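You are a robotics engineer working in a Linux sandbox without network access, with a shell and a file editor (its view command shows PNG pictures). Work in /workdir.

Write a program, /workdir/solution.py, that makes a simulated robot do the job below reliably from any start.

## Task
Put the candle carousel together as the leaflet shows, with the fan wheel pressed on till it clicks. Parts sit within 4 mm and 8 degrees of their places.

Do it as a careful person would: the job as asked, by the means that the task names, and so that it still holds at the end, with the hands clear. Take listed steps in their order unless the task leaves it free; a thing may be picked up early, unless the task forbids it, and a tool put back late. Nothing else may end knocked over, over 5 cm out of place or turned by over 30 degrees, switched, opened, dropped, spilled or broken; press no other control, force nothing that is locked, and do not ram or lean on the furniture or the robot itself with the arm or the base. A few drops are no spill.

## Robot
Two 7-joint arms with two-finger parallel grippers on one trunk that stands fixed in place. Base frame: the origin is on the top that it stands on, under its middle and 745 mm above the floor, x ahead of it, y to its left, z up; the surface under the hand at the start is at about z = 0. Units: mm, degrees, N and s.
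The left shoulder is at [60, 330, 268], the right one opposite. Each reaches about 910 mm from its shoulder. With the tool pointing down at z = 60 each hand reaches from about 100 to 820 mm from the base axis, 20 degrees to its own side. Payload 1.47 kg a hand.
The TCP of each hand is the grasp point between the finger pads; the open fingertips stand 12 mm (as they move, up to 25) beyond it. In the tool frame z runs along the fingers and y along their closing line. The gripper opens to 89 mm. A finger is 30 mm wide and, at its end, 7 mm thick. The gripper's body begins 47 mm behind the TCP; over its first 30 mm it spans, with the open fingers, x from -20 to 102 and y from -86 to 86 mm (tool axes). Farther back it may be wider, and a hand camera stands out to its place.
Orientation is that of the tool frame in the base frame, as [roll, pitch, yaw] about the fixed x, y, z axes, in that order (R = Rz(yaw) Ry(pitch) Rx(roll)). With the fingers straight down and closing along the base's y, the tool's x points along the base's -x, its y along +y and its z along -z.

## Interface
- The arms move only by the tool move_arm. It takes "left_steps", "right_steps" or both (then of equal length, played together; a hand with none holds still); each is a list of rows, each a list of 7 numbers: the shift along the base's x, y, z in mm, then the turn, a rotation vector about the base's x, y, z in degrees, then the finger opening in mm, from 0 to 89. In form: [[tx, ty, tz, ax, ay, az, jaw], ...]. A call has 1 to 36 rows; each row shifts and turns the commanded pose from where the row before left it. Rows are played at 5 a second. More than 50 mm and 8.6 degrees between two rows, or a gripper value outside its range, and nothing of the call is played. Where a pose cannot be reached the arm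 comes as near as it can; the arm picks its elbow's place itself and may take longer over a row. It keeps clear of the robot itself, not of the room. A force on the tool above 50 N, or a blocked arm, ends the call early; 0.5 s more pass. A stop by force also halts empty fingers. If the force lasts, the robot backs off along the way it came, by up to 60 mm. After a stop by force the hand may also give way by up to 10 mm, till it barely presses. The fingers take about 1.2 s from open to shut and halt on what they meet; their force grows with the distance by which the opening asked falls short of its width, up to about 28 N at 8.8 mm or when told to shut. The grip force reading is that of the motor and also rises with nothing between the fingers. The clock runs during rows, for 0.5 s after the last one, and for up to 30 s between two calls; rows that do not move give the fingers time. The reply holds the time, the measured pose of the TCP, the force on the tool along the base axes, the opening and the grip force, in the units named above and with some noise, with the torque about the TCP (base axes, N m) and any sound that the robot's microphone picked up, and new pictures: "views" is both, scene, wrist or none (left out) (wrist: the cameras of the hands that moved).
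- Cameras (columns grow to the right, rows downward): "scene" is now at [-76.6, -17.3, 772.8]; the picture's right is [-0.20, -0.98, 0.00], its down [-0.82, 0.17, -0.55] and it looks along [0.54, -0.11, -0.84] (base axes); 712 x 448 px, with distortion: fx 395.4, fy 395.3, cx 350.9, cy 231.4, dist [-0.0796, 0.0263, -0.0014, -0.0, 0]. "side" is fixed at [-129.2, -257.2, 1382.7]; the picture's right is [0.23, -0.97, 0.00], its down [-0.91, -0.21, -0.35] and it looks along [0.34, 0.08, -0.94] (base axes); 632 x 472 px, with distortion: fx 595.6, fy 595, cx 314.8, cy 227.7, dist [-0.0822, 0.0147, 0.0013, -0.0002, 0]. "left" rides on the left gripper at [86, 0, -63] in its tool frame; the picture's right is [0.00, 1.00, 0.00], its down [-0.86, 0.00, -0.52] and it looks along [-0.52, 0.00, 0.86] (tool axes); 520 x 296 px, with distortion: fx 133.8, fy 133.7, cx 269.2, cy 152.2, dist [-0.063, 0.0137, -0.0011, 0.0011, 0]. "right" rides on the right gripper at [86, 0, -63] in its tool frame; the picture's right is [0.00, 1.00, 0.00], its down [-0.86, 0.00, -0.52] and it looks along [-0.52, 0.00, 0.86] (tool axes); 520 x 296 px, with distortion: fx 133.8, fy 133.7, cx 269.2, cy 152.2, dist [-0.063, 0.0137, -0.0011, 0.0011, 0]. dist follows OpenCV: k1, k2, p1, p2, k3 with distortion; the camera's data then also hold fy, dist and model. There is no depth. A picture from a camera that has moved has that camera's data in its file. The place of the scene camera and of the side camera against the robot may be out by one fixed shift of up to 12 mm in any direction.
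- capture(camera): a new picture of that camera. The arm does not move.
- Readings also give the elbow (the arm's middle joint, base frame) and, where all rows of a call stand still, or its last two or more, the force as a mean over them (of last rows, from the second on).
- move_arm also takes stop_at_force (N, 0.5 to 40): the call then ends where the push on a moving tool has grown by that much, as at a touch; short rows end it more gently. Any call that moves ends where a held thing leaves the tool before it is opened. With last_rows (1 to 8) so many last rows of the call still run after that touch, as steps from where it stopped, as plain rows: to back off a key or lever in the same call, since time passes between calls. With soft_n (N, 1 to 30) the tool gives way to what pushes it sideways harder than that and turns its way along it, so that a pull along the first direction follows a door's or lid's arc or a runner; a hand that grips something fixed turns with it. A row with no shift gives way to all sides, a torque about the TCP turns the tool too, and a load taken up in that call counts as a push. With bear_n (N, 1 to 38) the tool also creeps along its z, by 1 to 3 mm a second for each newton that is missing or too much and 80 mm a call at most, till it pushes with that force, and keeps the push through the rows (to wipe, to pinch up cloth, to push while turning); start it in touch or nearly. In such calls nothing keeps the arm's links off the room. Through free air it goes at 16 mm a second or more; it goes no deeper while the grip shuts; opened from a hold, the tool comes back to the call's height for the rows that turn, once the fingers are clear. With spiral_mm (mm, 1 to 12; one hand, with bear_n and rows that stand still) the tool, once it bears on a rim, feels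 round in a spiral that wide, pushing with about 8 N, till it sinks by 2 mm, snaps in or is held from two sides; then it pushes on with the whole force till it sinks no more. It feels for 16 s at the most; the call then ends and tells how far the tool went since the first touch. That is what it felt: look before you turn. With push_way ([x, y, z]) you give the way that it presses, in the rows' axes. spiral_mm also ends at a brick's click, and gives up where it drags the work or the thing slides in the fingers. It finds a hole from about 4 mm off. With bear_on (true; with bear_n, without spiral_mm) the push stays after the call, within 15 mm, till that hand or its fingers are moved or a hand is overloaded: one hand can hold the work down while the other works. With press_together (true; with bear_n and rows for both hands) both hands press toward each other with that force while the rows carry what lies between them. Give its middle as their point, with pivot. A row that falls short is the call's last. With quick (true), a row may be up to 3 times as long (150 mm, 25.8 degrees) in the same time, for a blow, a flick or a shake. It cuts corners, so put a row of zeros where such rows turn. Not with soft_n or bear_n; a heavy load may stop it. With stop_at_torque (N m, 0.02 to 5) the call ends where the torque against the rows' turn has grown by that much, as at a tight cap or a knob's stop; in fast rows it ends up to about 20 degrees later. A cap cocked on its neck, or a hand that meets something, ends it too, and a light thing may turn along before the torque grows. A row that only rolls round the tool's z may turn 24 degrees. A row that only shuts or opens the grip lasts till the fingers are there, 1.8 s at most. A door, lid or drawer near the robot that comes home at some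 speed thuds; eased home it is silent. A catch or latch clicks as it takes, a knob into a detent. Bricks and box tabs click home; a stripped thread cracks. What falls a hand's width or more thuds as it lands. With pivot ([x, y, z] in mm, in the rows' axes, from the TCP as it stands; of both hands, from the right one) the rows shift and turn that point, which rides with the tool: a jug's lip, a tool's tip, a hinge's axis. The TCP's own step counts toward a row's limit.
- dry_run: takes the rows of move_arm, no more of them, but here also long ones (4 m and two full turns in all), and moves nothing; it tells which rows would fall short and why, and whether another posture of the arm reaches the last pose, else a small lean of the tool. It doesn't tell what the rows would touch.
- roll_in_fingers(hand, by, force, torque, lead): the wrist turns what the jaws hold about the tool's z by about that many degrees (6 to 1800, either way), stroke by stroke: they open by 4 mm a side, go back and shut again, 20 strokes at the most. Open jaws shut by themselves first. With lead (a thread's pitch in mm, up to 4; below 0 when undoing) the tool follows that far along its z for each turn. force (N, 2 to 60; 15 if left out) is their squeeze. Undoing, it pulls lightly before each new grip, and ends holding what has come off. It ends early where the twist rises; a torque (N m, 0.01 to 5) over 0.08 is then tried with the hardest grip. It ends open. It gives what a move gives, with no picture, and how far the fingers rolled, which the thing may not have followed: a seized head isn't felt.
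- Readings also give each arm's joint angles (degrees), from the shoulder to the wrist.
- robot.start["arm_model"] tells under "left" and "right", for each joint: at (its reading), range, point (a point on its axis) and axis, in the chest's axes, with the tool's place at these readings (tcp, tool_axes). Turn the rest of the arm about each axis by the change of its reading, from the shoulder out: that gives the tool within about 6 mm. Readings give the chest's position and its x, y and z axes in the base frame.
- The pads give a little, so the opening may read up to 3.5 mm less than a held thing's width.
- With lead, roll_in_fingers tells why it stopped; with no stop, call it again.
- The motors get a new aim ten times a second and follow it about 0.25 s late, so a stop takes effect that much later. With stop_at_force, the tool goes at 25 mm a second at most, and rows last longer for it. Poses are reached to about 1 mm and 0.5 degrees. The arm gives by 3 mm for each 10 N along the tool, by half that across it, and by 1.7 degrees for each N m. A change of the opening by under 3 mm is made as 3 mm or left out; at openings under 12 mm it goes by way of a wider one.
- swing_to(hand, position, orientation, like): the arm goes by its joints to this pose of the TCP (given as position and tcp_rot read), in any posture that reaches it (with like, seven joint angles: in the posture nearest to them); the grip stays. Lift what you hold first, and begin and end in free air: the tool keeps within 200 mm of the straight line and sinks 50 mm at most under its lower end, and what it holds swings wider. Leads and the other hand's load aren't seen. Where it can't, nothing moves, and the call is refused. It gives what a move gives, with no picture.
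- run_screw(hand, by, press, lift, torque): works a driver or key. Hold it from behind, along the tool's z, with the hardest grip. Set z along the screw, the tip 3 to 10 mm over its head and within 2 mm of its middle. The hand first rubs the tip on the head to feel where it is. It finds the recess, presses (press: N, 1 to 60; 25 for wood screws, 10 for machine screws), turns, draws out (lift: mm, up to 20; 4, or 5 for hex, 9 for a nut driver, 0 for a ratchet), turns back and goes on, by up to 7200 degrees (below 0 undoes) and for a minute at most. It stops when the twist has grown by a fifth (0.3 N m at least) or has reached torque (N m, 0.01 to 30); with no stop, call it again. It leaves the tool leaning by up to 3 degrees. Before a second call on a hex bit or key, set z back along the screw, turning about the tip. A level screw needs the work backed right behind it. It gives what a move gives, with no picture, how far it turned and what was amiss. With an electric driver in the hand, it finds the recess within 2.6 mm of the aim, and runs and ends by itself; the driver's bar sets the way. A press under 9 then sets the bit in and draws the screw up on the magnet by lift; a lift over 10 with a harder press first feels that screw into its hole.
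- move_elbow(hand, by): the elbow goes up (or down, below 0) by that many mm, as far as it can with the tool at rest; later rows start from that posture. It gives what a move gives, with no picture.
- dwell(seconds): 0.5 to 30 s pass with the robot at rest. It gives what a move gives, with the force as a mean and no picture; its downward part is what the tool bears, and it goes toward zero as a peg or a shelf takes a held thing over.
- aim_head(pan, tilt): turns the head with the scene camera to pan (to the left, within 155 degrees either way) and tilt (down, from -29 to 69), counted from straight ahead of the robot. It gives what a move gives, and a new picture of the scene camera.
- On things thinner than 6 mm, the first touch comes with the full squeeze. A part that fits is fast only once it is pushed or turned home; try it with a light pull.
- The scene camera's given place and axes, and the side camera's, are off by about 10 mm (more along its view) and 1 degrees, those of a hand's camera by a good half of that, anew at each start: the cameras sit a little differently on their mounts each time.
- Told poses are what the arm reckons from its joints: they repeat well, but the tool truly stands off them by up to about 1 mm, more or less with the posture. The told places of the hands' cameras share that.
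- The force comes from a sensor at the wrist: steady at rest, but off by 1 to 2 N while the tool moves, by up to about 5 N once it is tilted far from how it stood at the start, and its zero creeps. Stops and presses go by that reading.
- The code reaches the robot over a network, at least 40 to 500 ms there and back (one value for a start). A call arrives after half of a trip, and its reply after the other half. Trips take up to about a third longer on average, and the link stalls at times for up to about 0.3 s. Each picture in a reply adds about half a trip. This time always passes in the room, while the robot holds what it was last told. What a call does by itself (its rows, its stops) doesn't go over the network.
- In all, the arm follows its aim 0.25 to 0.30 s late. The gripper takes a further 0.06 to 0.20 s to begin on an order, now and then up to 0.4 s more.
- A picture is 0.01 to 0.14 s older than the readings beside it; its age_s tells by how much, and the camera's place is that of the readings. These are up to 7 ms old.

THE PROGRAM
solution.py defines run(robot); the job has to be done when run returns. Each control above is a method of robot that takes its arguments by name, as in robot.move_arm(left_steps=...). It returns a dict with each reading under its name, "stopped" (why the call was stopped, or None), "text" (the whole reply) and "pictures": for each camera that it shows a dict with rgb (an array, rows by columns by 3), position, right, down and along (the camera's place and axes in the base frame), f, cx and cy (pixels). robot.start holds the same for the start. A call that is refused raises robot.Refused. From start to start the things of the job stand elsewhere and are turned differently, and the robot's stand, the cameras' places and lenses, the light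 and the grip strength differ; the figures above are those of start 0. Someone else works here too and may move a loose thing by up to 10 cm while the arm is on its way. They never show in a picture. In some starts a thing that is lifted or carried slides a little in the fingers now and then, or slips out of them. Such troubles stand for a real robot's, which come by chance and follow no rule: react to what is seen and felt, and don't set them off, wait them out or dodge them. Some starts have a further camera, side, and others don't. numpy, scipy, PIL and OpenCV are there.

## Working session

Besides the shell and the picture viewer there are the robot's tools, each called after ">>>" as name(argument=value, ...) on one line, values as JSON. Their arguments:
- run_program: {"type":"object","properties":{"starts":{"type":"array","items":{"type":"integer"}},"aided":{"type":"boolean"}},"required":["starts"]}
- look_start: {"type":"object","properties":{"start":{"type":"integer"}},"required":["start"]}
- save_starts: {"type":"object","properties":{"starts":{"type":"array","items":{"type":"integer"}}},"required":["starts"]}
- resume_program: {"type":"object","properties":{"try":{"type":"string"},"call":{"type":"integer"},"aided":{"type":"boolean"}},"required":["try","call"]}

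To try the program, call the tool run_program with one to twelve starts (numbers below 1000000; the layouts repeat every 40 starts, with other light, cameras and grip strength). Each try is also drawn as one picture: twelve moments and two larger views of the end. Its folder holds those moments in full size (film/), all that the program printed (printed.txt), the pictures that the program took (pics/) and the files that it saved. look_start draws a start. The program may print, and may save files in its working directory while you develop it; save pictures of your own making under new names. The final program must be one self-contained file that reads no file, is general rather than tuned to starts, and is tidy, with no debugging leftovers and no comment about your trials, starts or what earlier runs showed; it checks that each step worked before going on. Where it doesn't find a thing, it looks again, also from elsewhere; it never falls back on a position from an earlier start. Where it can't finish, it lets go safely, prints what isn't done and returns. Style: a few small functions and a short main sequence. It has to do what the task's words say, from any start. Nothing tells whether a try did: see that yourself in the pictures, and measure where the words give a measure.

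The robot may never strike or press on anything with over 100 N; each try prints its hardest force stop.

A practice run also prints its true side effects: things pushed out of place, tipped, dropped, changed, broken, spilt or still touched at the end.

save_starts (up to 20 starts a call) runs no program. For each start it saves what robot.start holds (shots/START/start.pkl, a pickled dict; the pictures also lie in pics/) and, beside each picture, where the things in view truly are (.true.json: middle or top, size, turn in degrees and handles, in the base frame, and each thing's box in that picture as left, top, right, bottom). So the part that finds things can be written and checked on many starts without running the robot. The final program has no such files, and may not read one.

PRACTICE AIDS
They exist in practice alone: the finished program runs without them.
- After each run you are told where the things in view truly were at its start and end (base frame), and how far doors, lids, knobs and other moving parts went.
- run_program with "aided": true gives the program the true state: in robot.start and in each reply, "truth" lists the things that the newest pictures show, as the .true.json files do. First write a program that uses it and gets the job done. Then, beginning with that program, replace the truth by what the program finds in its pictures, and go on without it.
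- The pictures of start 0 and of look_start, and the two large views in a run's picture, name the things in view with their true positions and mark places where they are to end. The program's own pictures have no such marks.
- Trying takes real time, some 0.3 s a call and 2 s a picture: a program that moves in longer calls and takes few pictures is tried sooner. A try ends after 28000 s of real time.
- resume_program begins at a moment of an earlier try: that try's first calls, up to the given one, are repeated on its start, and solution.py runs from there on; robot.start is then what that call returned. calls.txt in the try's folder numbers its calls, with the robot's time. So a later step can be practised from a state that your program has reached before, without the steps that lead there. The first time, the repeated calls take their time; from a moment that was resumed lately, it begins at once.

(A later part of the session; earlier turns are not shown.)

```bash
cd /workdir && cat src/p2_vision.py && cat src/p3_arm.py
```

```text
# ---------------------------------------------------------------- pictures

def colour_features(rgb):
    red, green, blue = np.moveaxis(np.log(np.maximum(rgb, 0) + 6), -1, 0)
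    return np.stack([green - red - (blue - red) / 3, blue - red, red], -1)


def colour_shares(rgb, table_colour):
    """How much each pixel looks like each colour. Small dim spots count as dark: they are holes."""
    features = colour_features(rgb) - table_colour
    likely = np.array([(1 + (((features - middle) / spread) ** 2).sum(-1) / 6) ** -4.5 / np.prod(spread)
                       for middle, spread in np.array(list(COLOURS.values()), np.float32)])
    shares = likely / likely.sum(0)
    light = rgb.sum(-1).clip(0) + 10
    around = cv2.morphologyEx(light, cv2.MORPH_CLOSE, cv2.getStructuringElement(cv2.MORPH_ELLIPSE, (17, 17)))
    shares[0] = np.maximum(shares[0], np.clip(2.4 - 3 * light / around, 0, 1))
    return shares


def pick(image, pixels, outside):
    """The image's values at these pixels."""
    x, y = np.moveaxis(np.round(pixels).astype(int), -1, 0)
    inside = (x >= 0) & (y >= 0) & (x < image.shape[1]) & (y < image.shape[0])
    return np.where(inside, image[y * inside, x * inside], outside)


class Picture:
    """A hand camera's picture, freed of distortion, with each pixel's share of each colour."""

    def __init__(self, data, arm):
        self.arm, self.tool, self.width = arm, arm.tool, arm.width
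        self.told = np.eye(4)
        self.told[:3] = np.c_[data['right'], data['down'], data['along'], data['position']]
        self.focus = np.array([data['f'], data.get('fy', data['f'])])
        self.centre = np.array([data['cx'], data['cy']])
        self.size = data['rgb'].shape[1::-1]
        lens = np.r_[np.c_[np.diag(self.focus), self.centre], [[0, 0, 1]]]
        maps = cv2.initUndistortRectifyMap(lens, np.array(data.get('dist', np.zeros(5))), None, lens, self.size, cv2.CV_32FC1)
        self.rgb = cv2.remap(data['rgb'].astype(np.float32), *maps, cv2.INTER_CUBIC, borderMode=cv2.BORDER_REPLICATE)
        if arm.table_colour is None:
            arm.table_colour = self.table_colour()
        shares = (255 * colour_shares(cv2.GaussianBlur(self.rgb, (0, 0), .5), arm.table_colour)).astype(np.uint8)
        self.shares = np.array([*shares, *(cv2.dilate(share, np.ones((3, 3))) for share in shares)])

    def table_colour(self):
        """The greenest of the large areas before the robot is the table."""
        pixels, _ = self.project(np.mgrid[100:420:4, -300:300:4, 0:1].reshape(3, -1).T)
        x, y = pixels[pick(self.hand_depths(), pixels, 0) > 1e3].round().astype(int).T
        features = colour_features(cv2.blur(self.rgb, (3, 3))[y, x])
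        features = features[abs(features[:, 0] - np.percentile(features[:, 0], 80)) < .04]
        return np.percentile(features, [50, 70, 50], axis=0).diagonal().astype(np.float32)

    def camera(self):
        return self.told @ self.arm.mount_error

    def project(self, points):
        """Pixels and depths of points."""
        seen = local(self.camera(), points)
        return seen[..., :2] / np.maximum(seen[..., 2:], 1) * self.focus + self.centre, seen[..., 2]

    def hand_depths(self):
        depths = np.full(self.size[::-1], 1e4, np.float32)
        for pixels, depth in zip(*self.project(placed(self.tool, box_corners(hand_boxes(self.width))))):
            if depth.min() > 5:
                cv2.fillConvexPoly(depths, cv2.convexHull(pixels.round().astype(np.int32)), 20)
        return cv2.erode(depths, np.ones((3, 3)))

    def edges(self, pixels, normals, colours, reach):
        """How far out along each normal the likeliest edge of that colour lies, and how clear it is."""
        band = 2 + int(reach / 1.5)
        offsets = np.arange(-2 * reach - band - 1, 2 * reach + band + 1.5) / 2
        x, y = np.moveaxis(pixels[:, None] + offsets[:, None] * normals[:, None], -1, 0).astype(np.float32)
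        profile = cv2.remap(self.rgb, x, y, cv2.INTER_LINEAR, borderMode=cv2.BORDER_REPLICATE)
        slope = length(np.roll(profile, 1, 1) - np.roll(profile, -1, 1)) / (length(profile).mean(1, keepdims=True) + 40)
        rows = y.clip(0, self.size[1] - 1) + np.float32(colours[:, None] * self.size[1])
        total = cv2.remap(self.shares.reshape(-1, self.size[0]), x, rows, cv2.INTER_LINEAR).cumsum(1) / (255. * band)
        at = np.arange(band + 1, len(offsets) - band - 1)
        inside, outside = total[:, at - 1] - total[:, at - band - 1], total[:, at + band + 1] - total[:, at + 1]
        before, here, after = slope[:, at - 1], slope[:, at], slope[:, at + 1]
        clear = np.tanh(here / .08) * np.sqrt(inside + .01) * (1 - .7 * outside) * (here >= np.maximum(before, after))
        best = np.arange(len(x)), (clear * here ** .25 / (1 + (offsets[at] / reach) ** 2)).argmax(1)
        fine = (after - before)[best] / np.maximum(2 * here - before - after, 1e-4)[best] / 4
        return offsets[at][best[1]] + fine.clip(-.25, .25), clear[best]


class View:
    """A picture with the depth and colour that the known things give each pixel."""

    def __init__(self, picture, things, table=None):
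        self.picture = picture
        nearest = np.full(picture.size[::-1], 8e4, np.float32)
        for thing in things:
            pixels, depth = picture.project(thing.points())
            shown = (depth > 20) & ((pixels > 0) & (pixels < np.array(picture.size) - 1)).all(1)
            codes = np.float32(8 * depth.round() + thing.shape.skin_colours)
            halves = (.8 * thing.shape.spacing * picture.focus[0] / depth + .6).astype(int).clip(1, 8)
            for half in np.unique(halves[shown]):
                layer, these = np.full_like(nearest, 8e4), shown & (halves == half)
                np.minimum.at(layer, tuple(pixels[these].round().astype(int).T[::-1]), codes[these])
                nearest = np.minimum(nearest, cv2.erode(layer, np.ones((2 * half + 1,) * 2)))
        self.depths = np.minimum(nearest // 8 + 5, picture.hand_depths())
        expected = np.where(nearest < 8e4, nearest % 8, TABLE).astype(int)
        plain = (expected != WHITE) & ((nearest < 8e4) | self.sees(table))
        self.usual = np.where(plain, np.take_along_axis(picture.shares, expected[None], 0)[0].clip(64), 255)

    def sees(self, table):
        """Which pixels look at the table."""
        mask = np.full(self.depths.shape, table is None, np.uint8)
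        if table is not None:
            pixels, depth = self.picture.project(np.linspace(table, np.roll(table, 1, 0), 60).reshape(-1, 3))
            cv2.fillConvexPoly(mask, cv2.convexHull(pixels[depth > 5].round().astype(np.int32)), 1)
        return mask > 0

    def outline(self, shape, where):
        """Visible points on the shape's colour borders: place, pixel, outward normal and colour."""
        picture = self.picture
        corners = placed(where, shape.corners)
        pixels, depth = picture.project(corners)
        low, high = (limit.reduceat(np.c_[pixels, depth], shape.ends[:-1]) for limit in (np.minimum, np.maximum))
        shown = np.flatnonzero((low[:, 2] > 15) & (low[:, :2] < picture.size).all(1) & (high[:, :2] > 0).all(1))
        if not len(shown):
            return None
        origin = np.maximum(low[shown, :2].min(0) - 3, 0)
        extent = np.minimum(high[shown, :2].max(0) + 3, picture.size) - origin
        canvas = np.full((3 * extent[::-1] + 2).astype(int), -1, np.int8)
        eye = local(where, picture.camera()[None, :3, 3])[0, 2]
        sides = []
        for piece in shown[np.argsort(-abs(shape.heights[shown] - eye), kind='stable')]:
            drawn = (48 * (pixels[shape.ends[piece]:shape.ends[piece + 1]] - origin)).astype(np.int32)
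            hull = cv2.convexHull(drawn, returnPoints=False)[:, 0]
            cv2.fillConvexPoly(canvas, drawn[hull], int(shape.colours[piece]), shift=4)
            hull = hull + shape.ends[piece]
            sides.append(np.c_[hull, np.append(hull[1:], hull[0]), 0 * hull + shape.colours[piece]])
        first, second, colours = np.concatenate(sides).T
        spans = pixels[second] - pixels[first]
        reached = np.append(0, np.cumsum(length(spans)))
        along = np.interp(np.arange(0, reached[-1] - .1, max(1., reached[-1] / 1500)), reached, np.arange(len(reached)))
        side, part = along.astype(int), along[:, None] % 1
        points = corners[first[side]] * (1 - part) + corners[second[side]] * part
        normals, colours = unit(spans[side, ::-1] * [1, -1]), colours[side]
        pixels, depth = picture.project(points)
        inner, outer = (pick(canvas, 3 * (pixels + way * normals - origin), -2) for way in (-.6, .9))
        keep = (inner == colours) & (outer != colours) & (outer != -2) & (pick(self.depths, pixels, 0) > depth)
        keep &= ((pixels > 3) & (pixels < np.array(picture.size) - 4)).all(1)
        return (points[keep], pixels[keep], normals[keep], colours[keep]) if keep.sum() > 5 else None


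def support(views, points, colours):
    """How much better the views agree with things of these colours at these points than with none."""
    logs = np.log(np.arange(25, 281), dtype=np.float32)
    total, weight = 0, 3e-6
    for view in views:
        pixels, depth = view.picture.project(points)
        x, y = (pixels[..., k].round().astype(int).clip(0, view.picture.size[k] - 1) for k in (0, 1))
        seen = (abs(pixels[..., 0] - x) + abs(pixels[..., 1] - y) <= 1) & (depth > 40) & (depth < view.depths[y, x])
        share, usual = view.picture.shares[colours, y, x], view.usual[y, x]
        trust = seen * (1 - np.minimum(share, usual) / 300) / (depth ** 2 + 1)
        total = total + trust * (logs[share] - logs[usual])
        weight = weight + trust
    return total / weight


FREE, UPRIGHT = np.array([30, 30, 30, 30, 30, 30.]), np.array([30, 30, .01, .01, .01, 30])


def fit(shape, where, views, reaches=(4, 3, 3, 2, 2, 1.5), slack=FREE, calibrate=False):
    """Fit a shape's outline to the edges in the views. Returns the pose and how well it fits.

    slack tells how far each shift and turn may stray. With calibrate the camera's mount is fitted too.
    """
    start = where = where @ pose(shape.middle)
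    score, arm = 0, views[0].picture.arm
    for reach in reaches:
        normal = np.diag((reach / np.r_[slack, 6, 6, 6, .7, .7, .7]) ** 2)
        pull = normal @ np.r_[step_between(where, start), step_between(arm.mount_error, np.eye(4))]
        merits = []
        for view in views:
            outline = view.outline(shape, where @ pose(-shape.middle))
            if outline is None:
                continue
            points, pixels, normals, colours = outline
            offset, clear = view.picture.edges(pixels, normals, colours, reach)
            camera = view.picture.camera()
            seen = local(camera, points)
            slope = np.c_[normals, -(normals * seen[:, :2]).sum(1) / seen[:, 2]] * view.picture.focus[0] / seen[:, 2:]
            push = slope @ camera[:3, :3].T
            jacobian = np.c_[push, np.radians(np.cross(points - where[:3, 3], push)),
                             -calibrate * np.c_[slope, np.radians(np.cross(seen, slope))]]
            weight = clear ** 2 / (1 + (offset / (.4 * reach)) ** 2)
            normal += jacobian.T @ (jacobian * weight[:, None])
            pull += jacobian.T @ (weight * offset)
            merits.append(clear * np.exp(-offset ** 2 / 1.5))
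        if not merits:
            return start @ pose(-shape.middle), 0.
        step = np.linalg.solve(normal, pull)
        where = nudged(where, step[:6])
        if calibrate:
            arm.mount_error = arm.mount_error @ pose(step[6:9], step[9:])
        score = np.concatenate(merits).sum() / (sum(map(len, merits)) + 10)
    return where @ pose(-shape.middle), score


def contrast(views, poses, probes):
    """How well a shape at these poses is filled with its colours, and how little of them is left around it."""
    points, colours = probes
    on, off = np.moveaxis(support(views, placed(poses[:, None], points), colours + [[NEARBY], [0]]), 1, 0)
    return (on - .7 * off.clip(-.6) - .7).mean(1)


def guesses(kind, views, low, high, count):
    """Random poses of a thing, standing, lying or anyhow, that put a point of it where its colour is seen."""
    shape = SHAPES[kind]
    main = np.bincount(shape.skin_colours).argmax()
    places = CHANCE.uniform(low, high, (min(int(np.prod(np.subtract(high, low)) / 200), 300000), 3))
    places[:, 2] = low[2] + (places[:, 2] - low[2]) * CHANCE.choice([.15, 1], len(places))
    odds = support(views, places, main + NEARBY) - .2
    best = np.argsort(-odds)[:max(50, (odds > .1).sum())]
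    _, cells, crowds = np.unique(places[best] // 25, axis=0, return_inverse=True, return_counts=True)
    odds = odds[best].clip(.01) ** 2 / (crowds[cells] + 5)
    places = places[CHANCE.choice(best, count, p=odds / odds.sum())]
    yaw, roll, spin = CHANCE.uniform(-180, 180, (3, count))
    roll = np.choose(np.arange(count) % 4, [0, 90 * np.sign(roll), roll, 0])
    poses = turn('z', yaw / 30) if kind in FURNITURE else turn('z', yaw) @ turn('x', roll) @ turn('z', spin * (kind != 'vane'))
    anchors = CHANCE.choice(shape.skin[shape.skin_colours == main], count)
    return shifted(poses, (places - placed(poses, anchors[:, None])[:, 0]) * [1, 1, kind not in FURNITURE])


def rivals(poses, merit):
    """How many better poses there are next to each."""
    return ((cdist(poses[:, :3, 3], poses[:, :3, 3]) < 20) & (merit > merit[:, None])).sum(1)


def search(kind, views, low, high):
    """The likeliest distinct poses of a thing inside a box, best first, found by trial and error."""
    shape, fixed = SHAPES[kind], kind in FURNITURE
    probes = shape.probes(300, (15, 15, 0)) if fixed else shape.probes(60, 8)
    poses = guesses(kind, views, low, high, 100 if fixed else 600)
    merit = contrast(views, poses, probes)
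    for size in np.geomspace(.3, .05, 48):
        best = np.argsort(.03 * rivals(poses @ pose(shape.middle), merit) - merit)[:max(50, int(.93 * len(merit)))]
        poses, merit = poses[best], merit[best]
        steps = CHANCE.normal(0, size, (len(poses), 6)) * (CHANCE.random((len(poses), 6)) < .5)
        steps *= np.repeat([.6 * shape.radius, 40], 3) * ([1, 1, 0, 0, 0, .3] if fixed else 1)
        tried = nudged(poses @ pose(shape.middle), steps) @ pose(-shape.middle)
        gain = contrast(views, tried, probes) - merit
        poses[gain > 0], merit = tried[gain > 0], merit + gain.clip(0)
    order = np.argsort(-merit)
    return poses[order[rivals(poses[order] @ pose(shape.middle), merit[order]) == 0]]


def examine(kind, where, views):
    """Fit a thing near this pose, trying its lookalikes. Returns the thing, with how sure it is."""
    shape, fixed = SHAPES[kind], kind in FURNITURE
    views = sorted(views, key=lambda view: length(local(view.picture.camera(), placed(where, shape.middle[None]))[0] * [2, 2, 1]))
    starts = where @ pose(shape.middle) @ LOOKALIKES.get(kind, turn('x', [0, 180])) @ pose(-shape.middle)
    reaches, slack, count = ((8, 6, 4, 3, 2, 2, 1.5), UPRIGHT, 12) if fixed else ((4, 3, 3, 2, 2, 1.5), FREE, 4)
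    poses, scores = map(np.array, zip(*(fit(shape, start, views[:count], reaches, slack) for start in starts)))
    sure = scores + contrast(views, poses, shape.probes(300, (15, 15, 0) if fixed else 8)) / 2
    sure += .06 * (poses[:, 2, 2] > .98) + (placed(poses, shape.corners)[..., 2].min(1) + 3).clip(None, 0) / 20
    return Thing(kind, poses[sure.argmax()], sure.max())


def overlap(thing, other):
    """The share of a thing's surface that lies where the other thing is."""
    return (cKDTree(other.points()).query(thing.points(), distance_upper_bound=4)[0] < 4).mean()


def find(kinds, pictures, known, table, low, high):
    """As many of the listed things as the pictures show in a box, the surest first."""
    found, kinds = [], list(kinds)
    for needed in (.65, .45, .25):
        views = [View(picture, known + found, table) for picture in pictures if kinds]
        offers = [examine(kind, where, views) for kind in dict.fromkeys(kinds)
                  for where in search(kind, views, low, high)[:kinds.count(kind) + 2]]
        for thing in sorted(offers, key=lambda offer: -offer.sure):
            if thing.sure > needed and thing.kind in kinds and all(overlap(thing, other) < .3 for other in known + found if other.kind in KIT):
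                found.append(thing)
                kinds.remove(thing.kind)
    return found


def find_table(pictures):
    """The corners of the table top."""
    grid = np.moveaxis(np.mgrid[-100:1000:5, -900:900:5, 0:1][..., 0], 0, -1)
    votes = 0
    for picture in pictures:
        pixels, depth = picture.project(grid)
        votes = votes + (pick(picture.shares[TABLE], pixels, 0) > 170) * (depth > 50)
    mask = cv2.morphologyEx(np.uint8(votes > 1), cv2.MORPH_OPEN, np.ones((5, 5)))
    _, labels, sizes, _ = cv2.connectedComponentsWithStats(mask)
    top = grid[mask * (sizes[labels, 4] > 1000) > 0]
    return np.c_[cv2.boxPoints(cv2.minAreaRect(np.float32(top[:, :2]))), np.zeros(4)]


# ---------------------------------------------------------------- arms

class Arm:
    """One arm: its readings, its kinematics and its plain moves."""

    def __init__(self, robot, side):
        self.robot, self.side = robot, side
        self.sign = 1 if side == 'left' else -1
        model = robot.start['arm_model'][side]
        chest = np.eye(4)
        chest[:3] = np.c_[np.transpose(robot.start['chest axes']), robot.start['chest position']]
        self.zero = np.array(model['at'], float)
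        self.limits = np.array(model['range'], float).T
        self.pivots = placed(chest, np.array(model['point'], float))
        self.axes = unit(np.array(model['axis'], float) @ chest[:3, :3].T)
        self.flange = np.eye(4)
        self.flange[:3] = np.c_[np.transpose(model['tool_axes']), model['tcp']]
        self.flange = chest @ self.flange
        self.mount_error = np.eye(4)
        self.table_colour = self.held = self.hold = None
        self.jaw = 89.
        self.read(robot.start)

    def read(self, reply):
        self.tool = pose(reply[self.side + '_position'])
        self.tool[:3, :3] = Rotation.from_euler('xyz', reply[self.side + '_tcp_rot'], degrees=True).as_matrix()
        self.force = np.array(reply[self.side + '_wrist_force'], float)
        self.width = reply[self.side + '_gripper_width']
        self.joints = np.array(reply[self.side + '_joint angles'], float)
        if self.held:
            self.held.pose = self.tool @ self.hold
        return reply

    def chain(self, joints):
        """Tool poses, joint places and joint axes for a stack of joint angles."""
        frame, places, axes = np.tile(np.eye(4), (len(joints), 1, 1)), [], []
        for pivot, axis, angle in zip(self.pivots, self.axes, (joints - self.zero).T):
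            places.append(placed(frame, pivot[None])[:, 0])
            axes.append(frame[:, :3, :3] @ axis)
            joint = pose(rotvec=np.outer(angle, axis))
            frame = frame @ shifted(joint, pivot - joint[:, :3, :3] @ pivot)
        return frame @ self.flange, np.stack(places, 1), np.stack(axes, 1)

    def follow(self, goals, joints, rounds=25):
        """Joint angles for the goals, from these on, and how strained each posture is."""
        weights = np.array([1, 1, 1, 5, 5, 5])
        for _ in range(rounds):
            tools, places, axes = self.chain(joints)
            error = step_between(tools, goals) * weights
            levers = np.radians(np.cross(axes, tools[:, None, :3, 3] - places))
            jacobian = np.concatenate([levers, axes], 2) * weights
            easy = np.clip(joints, self.limits[0] + 25, self.limits[1] - 25) * [1, 1, 0, 1, 1, 1, 1]
            pull = jacobian @ error[..., None] + .1 * (easy - joints)[..., None]
            change = np.linalg.solve(jacobian @ np.swapaxes(jacobian, 1, 2) + .2 * np.eye(7), pull)[..., 0]
            change *= 25 / np.maximum(25, abs(change).max(1, keepdims=True))
            joints = np.clip(joints + change, self.limits[0] + 6, self.limits[1] - 6)
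        strain = (length((joints - easy) * [1, 1, .4, 1, 1, 1, 1]) + np.maximum(0, 20 - abs(joints[:, 5]))
                  + np.maximum(0, abs(joints[:, 4]) - 80) / 4)
        return joints, np.where(length(error) < 4, strain, np.inf)

    def reach(self, goals):
        """The least strained elbow-up posture for each goal, and its strain."""
        wrists = goals[:, :3, 3] - 150 * goals[:, :3, 2] - self.pivots[0]
        bearing = np.degrees(np.arctan2(wrists[:, 1], wrists[:, 0]))
        twist = (np.degrees(np.arctan2(goals[:, 0, 1], -goals[:, 1, 1])) - bearing + 180) % 360 - 180
        seeds = np.array([[0, -10, 0, 120, roll, bend, 0] for roll, bend in ((0, 60), (60, 50), (-60, 50), (0, -30))])
        seeds = seeds[:, None] + self.sign * (np.outer(-bearing, np.eye(7)[0]) + np.outer(.9 * twist, np.eye(7)[6]))
        joints, strain = self.follow(np.tile(goals, (4, 1, 1)), seeds.reshape(-1, 7))
        best = strain.reshape(4, -1).argmin(0) * len(goals) + np.arange(len(goals))
        return joints[best], strain[best]

    def play(self, steps, **options):
        rows = [[*map(float, step), float(self.jaw)] for step in steps]
        return self.read(self.robot.move_arm(**{self.side + '_steps': rows}, **options))

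    def glide(self, *goals, pace=40, **options):
        """Move along straight lines through the goals."""
        steps = []
        for start, end in zip((self.tool,) + goals, goals):
            step = step_between(start, end)
            count = int(max(length(step[:3]) / pace, length(step[3:]) / 8)) + 1
            steps += [step / count] * count
        for first in range(0, len(steps), 36):
            reply = self.play(steps[first:first + 36], **options)
            if reply['stopped']:
                break
        return reply

    def swing(self, goal, joints):
        angles = Rotation.from_matrix(goal[:3, :3] @ turn('x', .02)[:3, :3]).as_euler('xyz', degrees=True)
        return self.read(self.robot.swing_to(hand=self.side, position=goal[:3, 3].tolist(),
                                             orientation=angles.tolist(), like=joints.tolist()))

    def rest(self, rows=2, **options):
        return self.play(np.zeros((rows, 6)), **options)
```

```bash
cd /workdir && cat dv.py && cat t_find.py
```

```text
# dev helpers for offline vision work
import pickle,time,sys,json
exec(''.join(open('src/'+f).read() for f in ('p0_geometry.py','p1_shapes.py','p2_vision.py')).replace('        return (points[keep]','        self._dbg=first[side][keep],second[side][keep],part[keep]\n        return (points[keep]'))
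np.set_printoptions(suppress=True,precision=2,linewidth=170)
class FA:
    def __init__(s,side): s.side=side; s.mount_error=np.eye(4); s.table_colour=None
def tool_of(st,side):
    T=pose(st[side+'_position']); T[:3,:3]=Rotation.from_euler('xyz',st[side+'_tcp_rot'],degrees=True).as_matrix(); return T
def load(path,arms=None):
    arms=arms or {s:FA(s) for s in('left','right')}; out=[]
    for e in pickle.load(open(path,'rb')):
        side=e.get('side',e.get('cam'))
        if side not in arms: continue
        a=arms[side]; a.tool,a.width=(tool_of(e['state'],side),e['state'][side+'_gripper_width']) if 'state' in e else (e['tool'],e['width'])
        p=Picture(e['pic'],a); p.tag=e['tag']; p.e=e; out.append(p)
    return arms,out
def draw(p,things,sc=4,pad=10,gain=1.3,size=None,box=None,lines=True,others=()):
    px=np.concatenate([p.project(placed(t.pose,t.shape.corners))[0] for t in things]) if box is None else np.array(box)
    lo=np.maximum(px.min(0)-pad,0).astype(int); hi=np.minimum(px.max(0)+pad,p.size).astype(int)
    if (hi-lo).min()<5: return np.zeros((10,10,3),np.uint8)
    if size: sc=size/(hi-lo).max()
    im=np.clip(p.rgb[lo[1]:hi[1],lo[0]:hi[0],::-1]*gain,0,255).astype(np.uint8); im=cv2.resize(im,None,fx=sc,fy=sc,interpolation=cv2.INTER_CUBIC)
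    for t in things if lines else ():
        o=View(p,others).outline(t.shape,t.pose)
        if o is None: continue
        for uv in o[1]: cv2.circle(im,tuple(((uv-lo+.5)*sc-.5).round().astype(int).tolist()),0 if sc<5 else 1,(255,255,0),-1)
    return im[::-1,::-1].copy()
def tile(ims,cols,out='v/m.png'):
    h=max(i.shape[0] for i in ims);w=max(i.shape[1] for i in ims)
    rows=-(-len(ims)//cols);M=np.zeros((rows*h,cols*w,3),np.uint8)
    for k,i in enumerate(ims): M[k//cols*h:k//cols*h+i.shape[0],k%cols*w:k%cols*w+i.shape[1]]=i
    cv2.imwrite(out,M)
def V(ps,others=(),table=None): return [View(p,others,table) for p in ps]
def s6(T): return step_between(np.eye(4),T)
def ypr(T): return np.r_[T[:3,3],Rotation.from_matrix(T[:3,:3]).as_euler('xyz',degrees=True)]
PAL=np.array([[0,0,0],[120,120,120],[255,255,255],[80,170,240],[40,60,130],[0,0,255],[0,200,0],[0,255,255]],float)
def cmap(p): return (np.einsum('kyx,kc->yxc',p.shares[:8]/255.,PAL)*(1-.7*p.shares[0]/255.)[...,None]).astype(np.uint8)
STARTS=(1,5,10,11,15,16,19,28,33,35)
KIND={'carousel base':'base','red turntable':'turntable','wooden fir':'fir','wooden snowman':'snowman','wooden bell':'bell','turned post':'post','red candle':'candle','green crown piece':'crown','fan vane':'vane'}
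def truth(P):
    T={}
    for p in P:
        for t in p.e['truth']: T[(t['name'],*t['centre'])]=t
    return list(T.values())
def calibrated(s):
    arms,P=load(f'runs/009_start{s}/log.pkl')
    tr=[t for t in truth(P) if 'base' in t['name']][0]; out={}
    for side in arms:
        ps=[p for p in P if p.arm.side==side]
        T=pose([*tr['centre'][:2],0],[0,0,tr['yaw']+90])
        T,sc=fit(SHAPES['base'],T,V(ps),(16,12,8,6),np.array([10,10,.01,.01,.01,.01]),True)
        T,sc=fit(SHAPES['base'],T,V(ps),(4,3,3,2,2,1.5,1.5,1.5),UPRIGHT,True)
        out[side]=T,sc,ypr(T)-[*tr['centre'][:2],0,0,0,tr['yaw']+90]
    return arms,P,out
def tune(make,par,poses,views,slack=FREE,rounds=(3,2,2,1.5,1.5,1.5),fixed=()):
    """joint fit of shape parameters; poses: list, views: list of lists"""
    par=dict(par); keys=[k for k in par if k not in fixed]; mk=lambda p:Shape(make(**p),50.)
    for reach in rounds:
      for it in range(3):
        sh=mk(par); D=[(mk({**par,k:par[k]+.1}).corners-sh.corners)/.1 for k in keys]; n=len(keys)
        H=np.eye(n+6*len(poses))*.3; g=np.zeros(len(H)); sc=[]
        for j,(T,vs) in enumerate(zip(poses,views)):
            ix=np.r_[np.arange(n),n+6*j+np.arange(6)]; H[ix[n:],ix[n:]]+=slack**-2.
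            for v in vs:
                p=v.picture; o=v.outline(sh,T)
                if o is None: continue
                pts,px,nr,col=o; off,cl=p.edges(px,nr,col,reach); cam=p.camera(); seen=local(cam,pts)
                push=(np.c_[nr,-(nr*seen[:,:2]).sum(1)/seen[:,2]]*p.focus[0]/seen[:,2:])@cam[:3,:3].T
                f,s2,part=v._dbg
                J=np.c_[np.stack([(((d[f]*(1-part)+d[s2]*part)@T[:3,:3].T)*push).sum(1) for d in D],1),push,np.radians(np.cross(pts-T[:3,3],push))]
                w=cl**2/(1+(off/(.4*reach))**2); H[np.ix_(ix,ix)]+=J.T@(J*w[:,None]); g[ix]+=J.T@(w*off); sc.append(cl*np.exp(-off**2/1.5))
        x=np.linalg.solve(H,g)
        for k,v in zip(keys,x): par[k]+=v
        poses=[nudged(T,x[n+6*j:n+6*j+6]) for j,T in enumerate(poses)]
    sd=np.sqrt(np.diag(np.linalg.inv(H)))
    print('score %.2f'%np.concatenate(sc).mean(),' '.join('%s=%.2f(%.1f)'%(k,par[k],e) for k,e in zip(keys,sd))); [print('  ',ypr(T)) for T in poses[:4]]
    return mk(par),poses
def load_json(run,arms,ids):
    import glob; out=[]
    for i in ids:
        f=glob.glob(f'{run}/pics/%03d_*t.png'%i)[0]; d=json.load(open(f[:-4]+'.json')); d={k:(np.array(v) if isinstance(v,list) else v) for k,v in d.items()}
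        d['rgb']=cv2.imread(f)[:,:,::-1].copy(); a=arms[f.split('_')[-1][:-4]]
        cam=np.eye(4); cam[:3]=np.c_[d['right'],d['down'],d['along'],d['position']]
        M=np.eye(4); M[:3]=np.c_[[0,1,0],[-.855,0,-.518],[-.518,0,.855],[86,0,-63]]
        a.tool,a.width=cam@inverse(M),89; out.append(Picture(d,a))
    return out
def start0():
    arms,P=load('runs/006_start0/log.pkl'); out={}
    for side in arms:
        ps=[p for p in P if p.arm.side==side and p.tag=='cal']; T=pose([324,-53,0],[0,0,2])
        T,sc=fit(SHAPES['base'],T,V(ps),(16,12,8,6),np.array([10,10,.01,.01,.01,.01]),True)
        T,sc=fit(SHAPES['base'],T,V(ps),(4,3,3,2,2,1.5,1.5,1.5),UPRIGHT,True); out[side]=T
        print(side,sc,ypr(T),s6(arms[side].mount_error))
    return arms,P,out
def orth(p,O,ex,ey,xr,yr,s=3,grid=20,gain=1.6):
    xs=np.arange(xr[0],xr[1],1/s); ys=np.arange(yr[1],yr[0],-1/s); X,Y=np.meshgrid(xs,ys)
    uv=p.project(np.array(O)+X[...,None]*np.array(ex,float)+Y[...,None]*np.array(ey,float))[0].astype(np.float32)
    im=cv2.remap(p.rgb[...,::-1].copy(),uv[...,0],uv[...,1],cv2.INTER_CUBIC); im=np.clip(255*(im.clip(0)/255.*gain)**.8,0,255).astype(np.uint8); o=im.copy()
    gx=range(-(-xr[0]//grid)*grid,xr[1],grid); gy=range(-(-yr[0]//grid)*grid,yr[1],grid)
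    for x in gx: cv2.line(o,(int((x-xr[0])*s),0),(int((x-xr[0])*s),9999),(255,255,0))
    for y in gy: cv2.line(o,(0,int((yr[1]-y)*s)),(9999,int((yr[1]-y)*s)),(255,255,0))
    im=cv2.addWeighted(im,.75,o,.25,0)
    for x in gx: cv2.putText(im,str(x),(int((x-xr[0])*s)+1,12),0,.35,(255,255,255))
    for y in gy: cv2.putText(im,str(y),(0,int((yr[1]-y)*s)-1),0,.35,(255,255,255))
    return im
def survey(s):
    arms,P=load(f'runs/009_start{s}/log.pkl')
    for k,m in pickle.load(open('v/cal.pkl','rb'))[s].items(): arms[k].mount_error=m
    return [p for p in P if p.tag=='survey'],truth(P)
def full(p,things,sc=2,table=None):
    im=np.clip(p.rgb[...,::-1]*1.2,0,255).astype(np.uint8); im=cv2.resize(im,None,fx=sc,fy=sc,interpolation=cv2.INTER_CUBIC); v=View(p,[])
    for t in things:
        o=v.outline(t.shape,t.pose)
        if o is not None:
            for uv in o[1]: cv2.circle(im,tuple(((uv+.5)*sc-.5).round().astype(int).tolist()),0,(255,255,0),-1)
    if table is not None:
        px,d=p.project(np.linspace(table,np.roll(table,1,0),300).reshape(-1,3))
        for uv in px[d>20]: cv2.circle(im,tuple(((uv+.5)*sc-.5).round().astype(int).tolist()),0,(255,0,255),-1)
    return im
def TH(kind,T,sh): t=Thing(kind,T); t.shape=sh; return t
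def tilt(T): return np.degrees(np.arccos(np.clip(T[2,2],-1,1)))
from dv import *
def one(s):
    P,T=survey(s); t0=time.time(); table=find_table(P); things=[Thing('robot',np.eye(4))]; L=[]
    for kind in FURNITURE:
        vs=V(P,things,table); r=search(kind,vs,[100,-700 if kind!='tray' else things[1].pose[1,3],0],[750,600 if kind!='rack' else things[1].pose[1,3],30])
        things.append(examine(kind,r[0],vs))
    L.append(f'{s} '+' '.join('%s %.2f'%(t.kind,t.sure) for t in things[1:])+str((ypr(things[-1].pose)[[0,1,5]]-[table[:,0].max(),table[:,1].mean(),0]).round()))
    things.append(Thing('stand',things[-1].pose))
    F=find([k for k,n in KIT.items() for _ in range(n)],P,things,table,[60,table[:,1].min(),0],[*table.max(0)[:2],140]); line=''
    for kind,n in KIT.items():
        line+=' |'+kind[:3]; tr=[x for x in T if KIND.get(x['name'])==kind]; fs=[t for t in F if t.kind==kind]
        for t in fs:
            x=min(tr,key=lambda x:length(t.middle()-x['centre'])) if tr else None
            d=length(t.middle()-x['centre']) if x else 0; dt=abs(tilt(t.pose)-(x['tilt'] if x else 0))
            line+=' %.2f'%t.sure+('(d%.0f)'%d if d>8 and kind!='crown' and not(kind=='vane' and d>40) else '(?)' if d>40 else '(t%.0f)'%tilt(t.pose) if dt>12 else '')
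        if len(fs)<n: line+=' MISSING'
        for x in tr:
            if kind!='crown' and min([length(t.middle()-x['centre']) for t in fs]+[99])>15: line+=' LOST%s'%x['centre']
    pickle.dump((things+F,table),open(f'v/th{s}.pkl','wb'))
    return L[0]+' %.0fs\n'%(time.time()-t0)+line
from multiprocessing import Pool
with Pool(2) as p:
    for o in p.imap(one,[int(a) for a in sys.argv[1:]] or STARTS): print(o)
```

View /workdir/v/m.png

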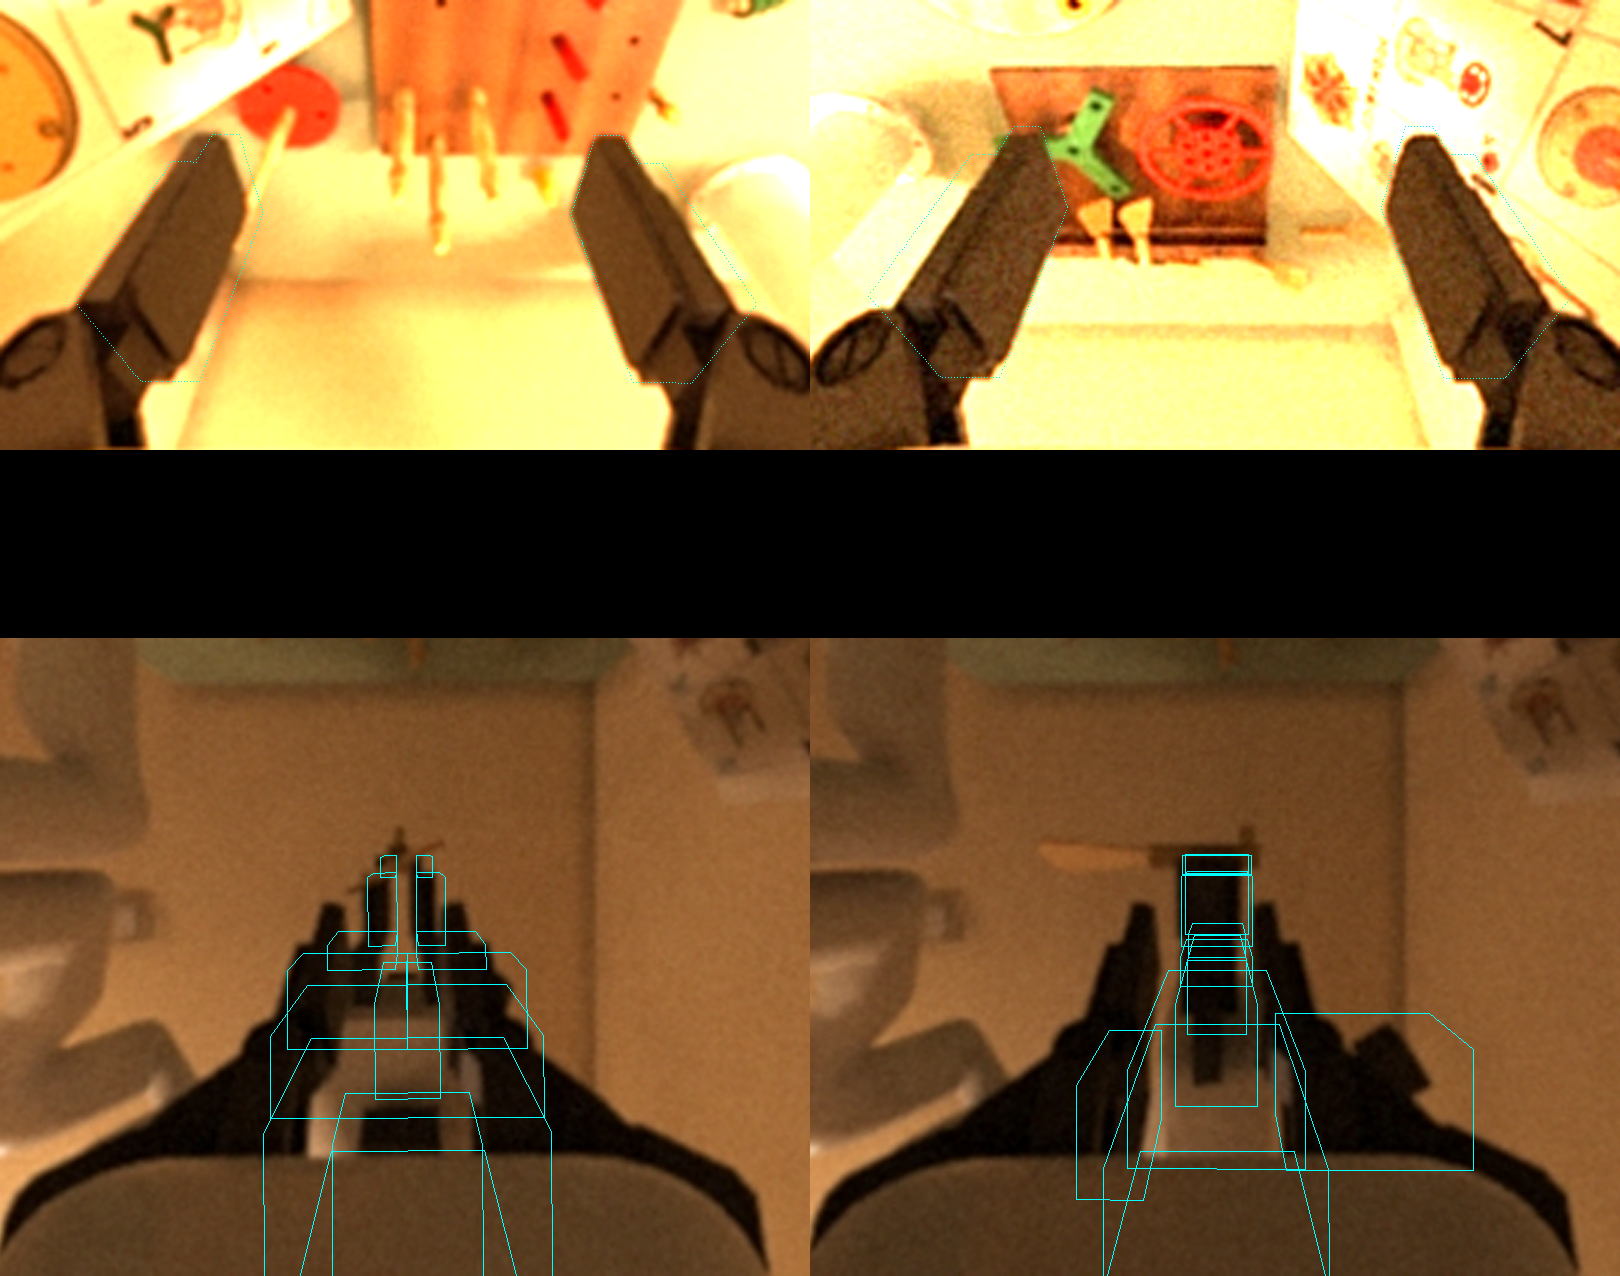

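View /workdir/start0/pics/000_scene.png

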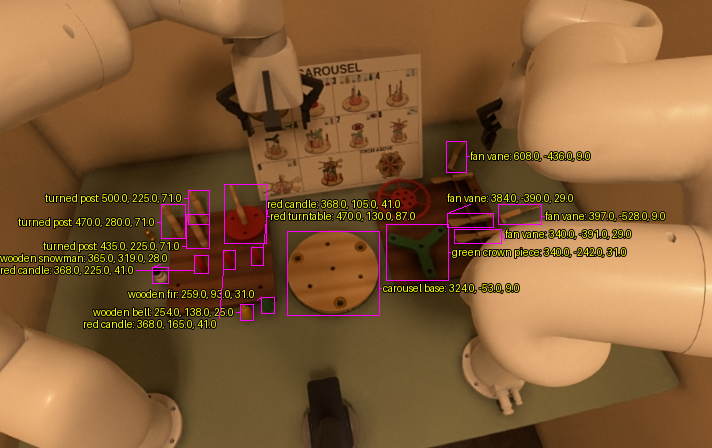

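```bash
cd /workdir && cat src/x_collect.py && cat src/x_phys2.py && ls runs && ls shots | head -50 && ls runs/014_start0
```

```text
import pickle
def run(robot):
    LOG=[]
    arms=[Arm(robot,s) for s in('left','right')]
    tr={t['name']:t for t in robot.start['truth']}
    b=[t for t in robot.start['truth'] if 'base' in t['name']]
    B=np.array(b[0]['centre'],float) if b else np.array([340.,-50,0]); y0=B[1]+55
    def go(a,p,yaw,tilt=0):
        g=pose(p)@pointing_down(yaw,tilt); q,s=a.reach(g[None]); r=a.swing(g,q[0])
        if r['stopped'] or abs(a.joints-q[0]).max()>8: print(a.side,p,yaw,q[0].round(),s,a.joints,r['stopped'])
    def shot(a,tag):
        r=a.rest(views='wrist'); LOG.append(dict(tag=tag,side=a.side,pic=r['pictures'][a.side],tool=a.tool,width=a.width,truth=r.get('truth')))
    def park(a): go(a,[280,a.sign*400,400],0)
    for a in arms: a.glide(shifted(a.tool,[-60,0,360-a.tool[2,3]]))
    for a in arms: park(a)
    LOG.append(dict(tag='scene',pic=robot.capture(camera='scene')['pictures']['scene']))
    try:
      for a in arms:
        s=a.sign
        for x,y in ((260,-20),(440,-20),(440,190),(260,190),(260,390),(440,390)):
            go(a,[x,y0+s*(y+86),250],-90*s); shot(a,'survey')
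        for yaw in (-100*s,-40*s,50*s):
            go(a,[B[0],B[1],260],yaw)
            a.glide(shifted(a.tool,[0,0,-160])); shot(a,'cal'); a.glide(shifted(a.tool,[0,0,160]))
        go(a,[B[0]-40,B[1]+s*60,260],-50*s,25); a.glide(shifted(a.tool,[0,0,-130])); shot(a,'cal'); a.glide(shifted(a.tool,[0,0,160]))
        park(a)
    finally: pickle.dump(LOG,open('log.pkl','wb'))

import pickle
np.set_printoptions(suppress=True,precision=1,linewidth=170)
def ypr(T): return np.r_[T[:3,3],Rotation.from_matrix(T[:3,:3]).as_euler('xyz',degrees=True)]
def run(robot):
    global LOG,L,R
    LOG=[]
    if 'arm_model' not in robot.start: print('no model'); robot.start['arm_model']=pickle.load(open('/workdir/shots/0/start.pkl','rb'))['arm_model']
    L,R=Arm(robot,'left'),Arm(robot,'right')
    try: main(robot)
    finally: pickle.dump(LOG,open('log.pkl','wb'))
def go(a,g,safe=330):
    if a.tool[2,3]<safe-5: a.glide(shifted(a.tool,[0,0,safe-a.tool[2,3]]))
    top=shifted(g,[0,0,max(0,safe-g[2,3])]); q,s=a.reach(top[None]); r=a.swing(top,q[0])
    if r['stopped'] or s[0]>1e3: print('SWING',a.side,ypr(g),s,r['stopped'])
    r=a.glide(g)
    if r['stopped']: print('GLIDE',r['stopped'])
def servo(a,g):
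    a.glide(g); a.glide(g)
def shot(a,tag):
    r=a.rest(views='wrist'); LOG.append(dict(tag=tag,side=a.side,pic=r['pictures'][a.side],tool=a.tool,width=a.width,truth=r.get('truth')))
    return Picture(r['pictures'][a.side],a,[placed(a.tool,np.array(list(itertools.product(*b)))) for b in hand_boxes(a.width)])
def V(ps,others=()): return [(p,p.cover(others)) for p in ps]
def park(a): go(a,pose([280,a.sign*400,400])@pointing_down(0))
def jaw(a,w): a.jaw=w; a.rest(1); a.rest(2)
def take(a,kind,T,G,op,slack=UPRIGHT):
    a.jaw=op; go(a,shifted(T@G,[0,0,50])); p=shot(a,kind+' pre'); T2,s=fit(SHAPES[kind],T,V([p]),(6,4,3,2,2,1.5),slack); print(kind,'pre',ypr(T2),'%.2f'%s)
    servo(a,shifted(T2@G,[0,0,20])); servo(a,T2@G); jaw(a,0); H=inverse(a.tool)@T2; w=a.width; r=a.glide(shifted(a.tool,[0,0,40]),pace=10); print('  width',w,a.width,a.force,r['stopped'])
    return H
def put(a,kind,T,H,depth=12,fmax=10,op=30,slack=np.array([2,2,.5,.5,.5,.5])):
    go(a,shifted(T@inverse(H),[0,0,depth+30])); p=shot(a,kind+' hover'); T2,s=fit(SHAPES[kind],a.tool@H,V([p]),(4,3,2,2,1.5),slack)
    print('  inhand',step_between(a.tool@H,T2),'%.2f'%s); H=inverse(a.tool)@T2
    g=T@inverse(H); servo(a,shifted(g,[0,0,depth+3])); a.rest(3); f0=a.force
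    for k in range(40):
        r=a.play([[0,0,-1.5,0,0,0]]+[[0]*6]*2); d=a.force-f0
        if length(d)>1 or 'heard' in r['text']: print('   ',step_between(g,a.tool)[:3],d,[l for l in r['text'].split('\n') if 'heard' in l or 'left the' in l])
        if d[2]>fmax: break
    print('  end',ypr(a.tool@H)); shot(a,kind+' in')
    a.glide(shifted(a.tool,[0,0,.1*fmax*.3])); jaw(a,op); a.glide(shifted(a.tool,-40*a.tool[:3,2]),pace=15); p=shot(a,kind+' after')
    T2,s=fit(SHAPES[kind],T,V([p]),(4,3,2,2,1.5),np.array([2,2,2,3,3,3])); print('  after',ypr(T2),'%.2f'%s)
    return T2
def G(z,yaw,tilt=0,x=0): return pose([x,0,z])@pointing_down(yaw,tilt)
def main(robot):
    L.mount_error=pose([-0.52,1.0,11.43],[-0.64,0.2,0.05]); R.mount_error=pose([-1.02,0.67,-10.73],[-0.54,-0.19,-0.73])
    L.table_colour=np.float32([0.035924993455410004, -0.6566677093505859, 4.790927886962891]); R.table_colour=np.float32([0.042846038937568665, -0.5883103609085083, 5.0235161781311035])
    B=pose([324.2,-54.3,0],[0,0,1.7]); RND=np.array([9,9,.01,.01,.01,.01])
    ps=[]
    for p,yaw,t in (((325,-100,215),-90,-45),((325,-54,240),0,0),((325,-54,240),90,-10),((325,-140,165),-90,-55)):
        go(R,pose(p)@pointing_down(yaw,t)); ps.append(shot(R,'look'))
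    W,sc=max([fit(SHAPES['wheel'],pose([325,-54,z],[0,0,92]),V(ps),(4,3,3,2,2,1.5)) for z in (168,172,176,180)],key=lambda x:x[1]); print('wheel',ypr(W),sc)
    W=pose(W[:3,3],[0,0,ypr(W)[5]])
    for p,k in (((384,-437,16),0),((340,-438,16),-1)):
        Hh=take(R,'vane',pose(p,[0,0,91]),G(38,180,0,19),22)
        put(R,'vane',W@turn('z',60*k)@pose([20,0,-10]),Hh,11,10,18)
        go(R,pose([325,-54,260])@pointing_down(0)); p=shot(R,'look'); W,sc=fit(SHAPES['wheel'],W,V([p]),(4,3,3,2,2,1.5),UPRIGHT); print('wheel',ypr(W),sc)
    park(R)
    Hh=take(L,'finial',pose([482.3,352.7,0],[0,0,60]),G(50,0,0),34,RND)
    put(L,'finial',W@pose([0,0,-9],[0,0,-90]),Hh,10,8,28)
    park(L)
    for p,yaw,t in (((325,-130,235),-90,-45),):
        go(R,pose(p)@pointing_down(yaw,t)); ps.append(shot(R,'look'))
    park(R)
002_start1
004_start0
005_start0
006_start0
007_start0
008_start0
008_start40
009_start1
009_start10
009_start11
009_start15
009_start16
009_start19
009_start28
009_start33
009_start35
009_start5
010_start0
011_start0
012_start0
013_start0
014_start0
0
1
10
11
12
13
14
15
16
17
18
19
2
20
21
22
23
24
25
26
27
28
29
3
30
31
32
33
34
35
36
37
38
39
4
5
6
7
8
9
calls.txt
film
film.png
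log.pkl
pics
printed.txt
solution.py
```

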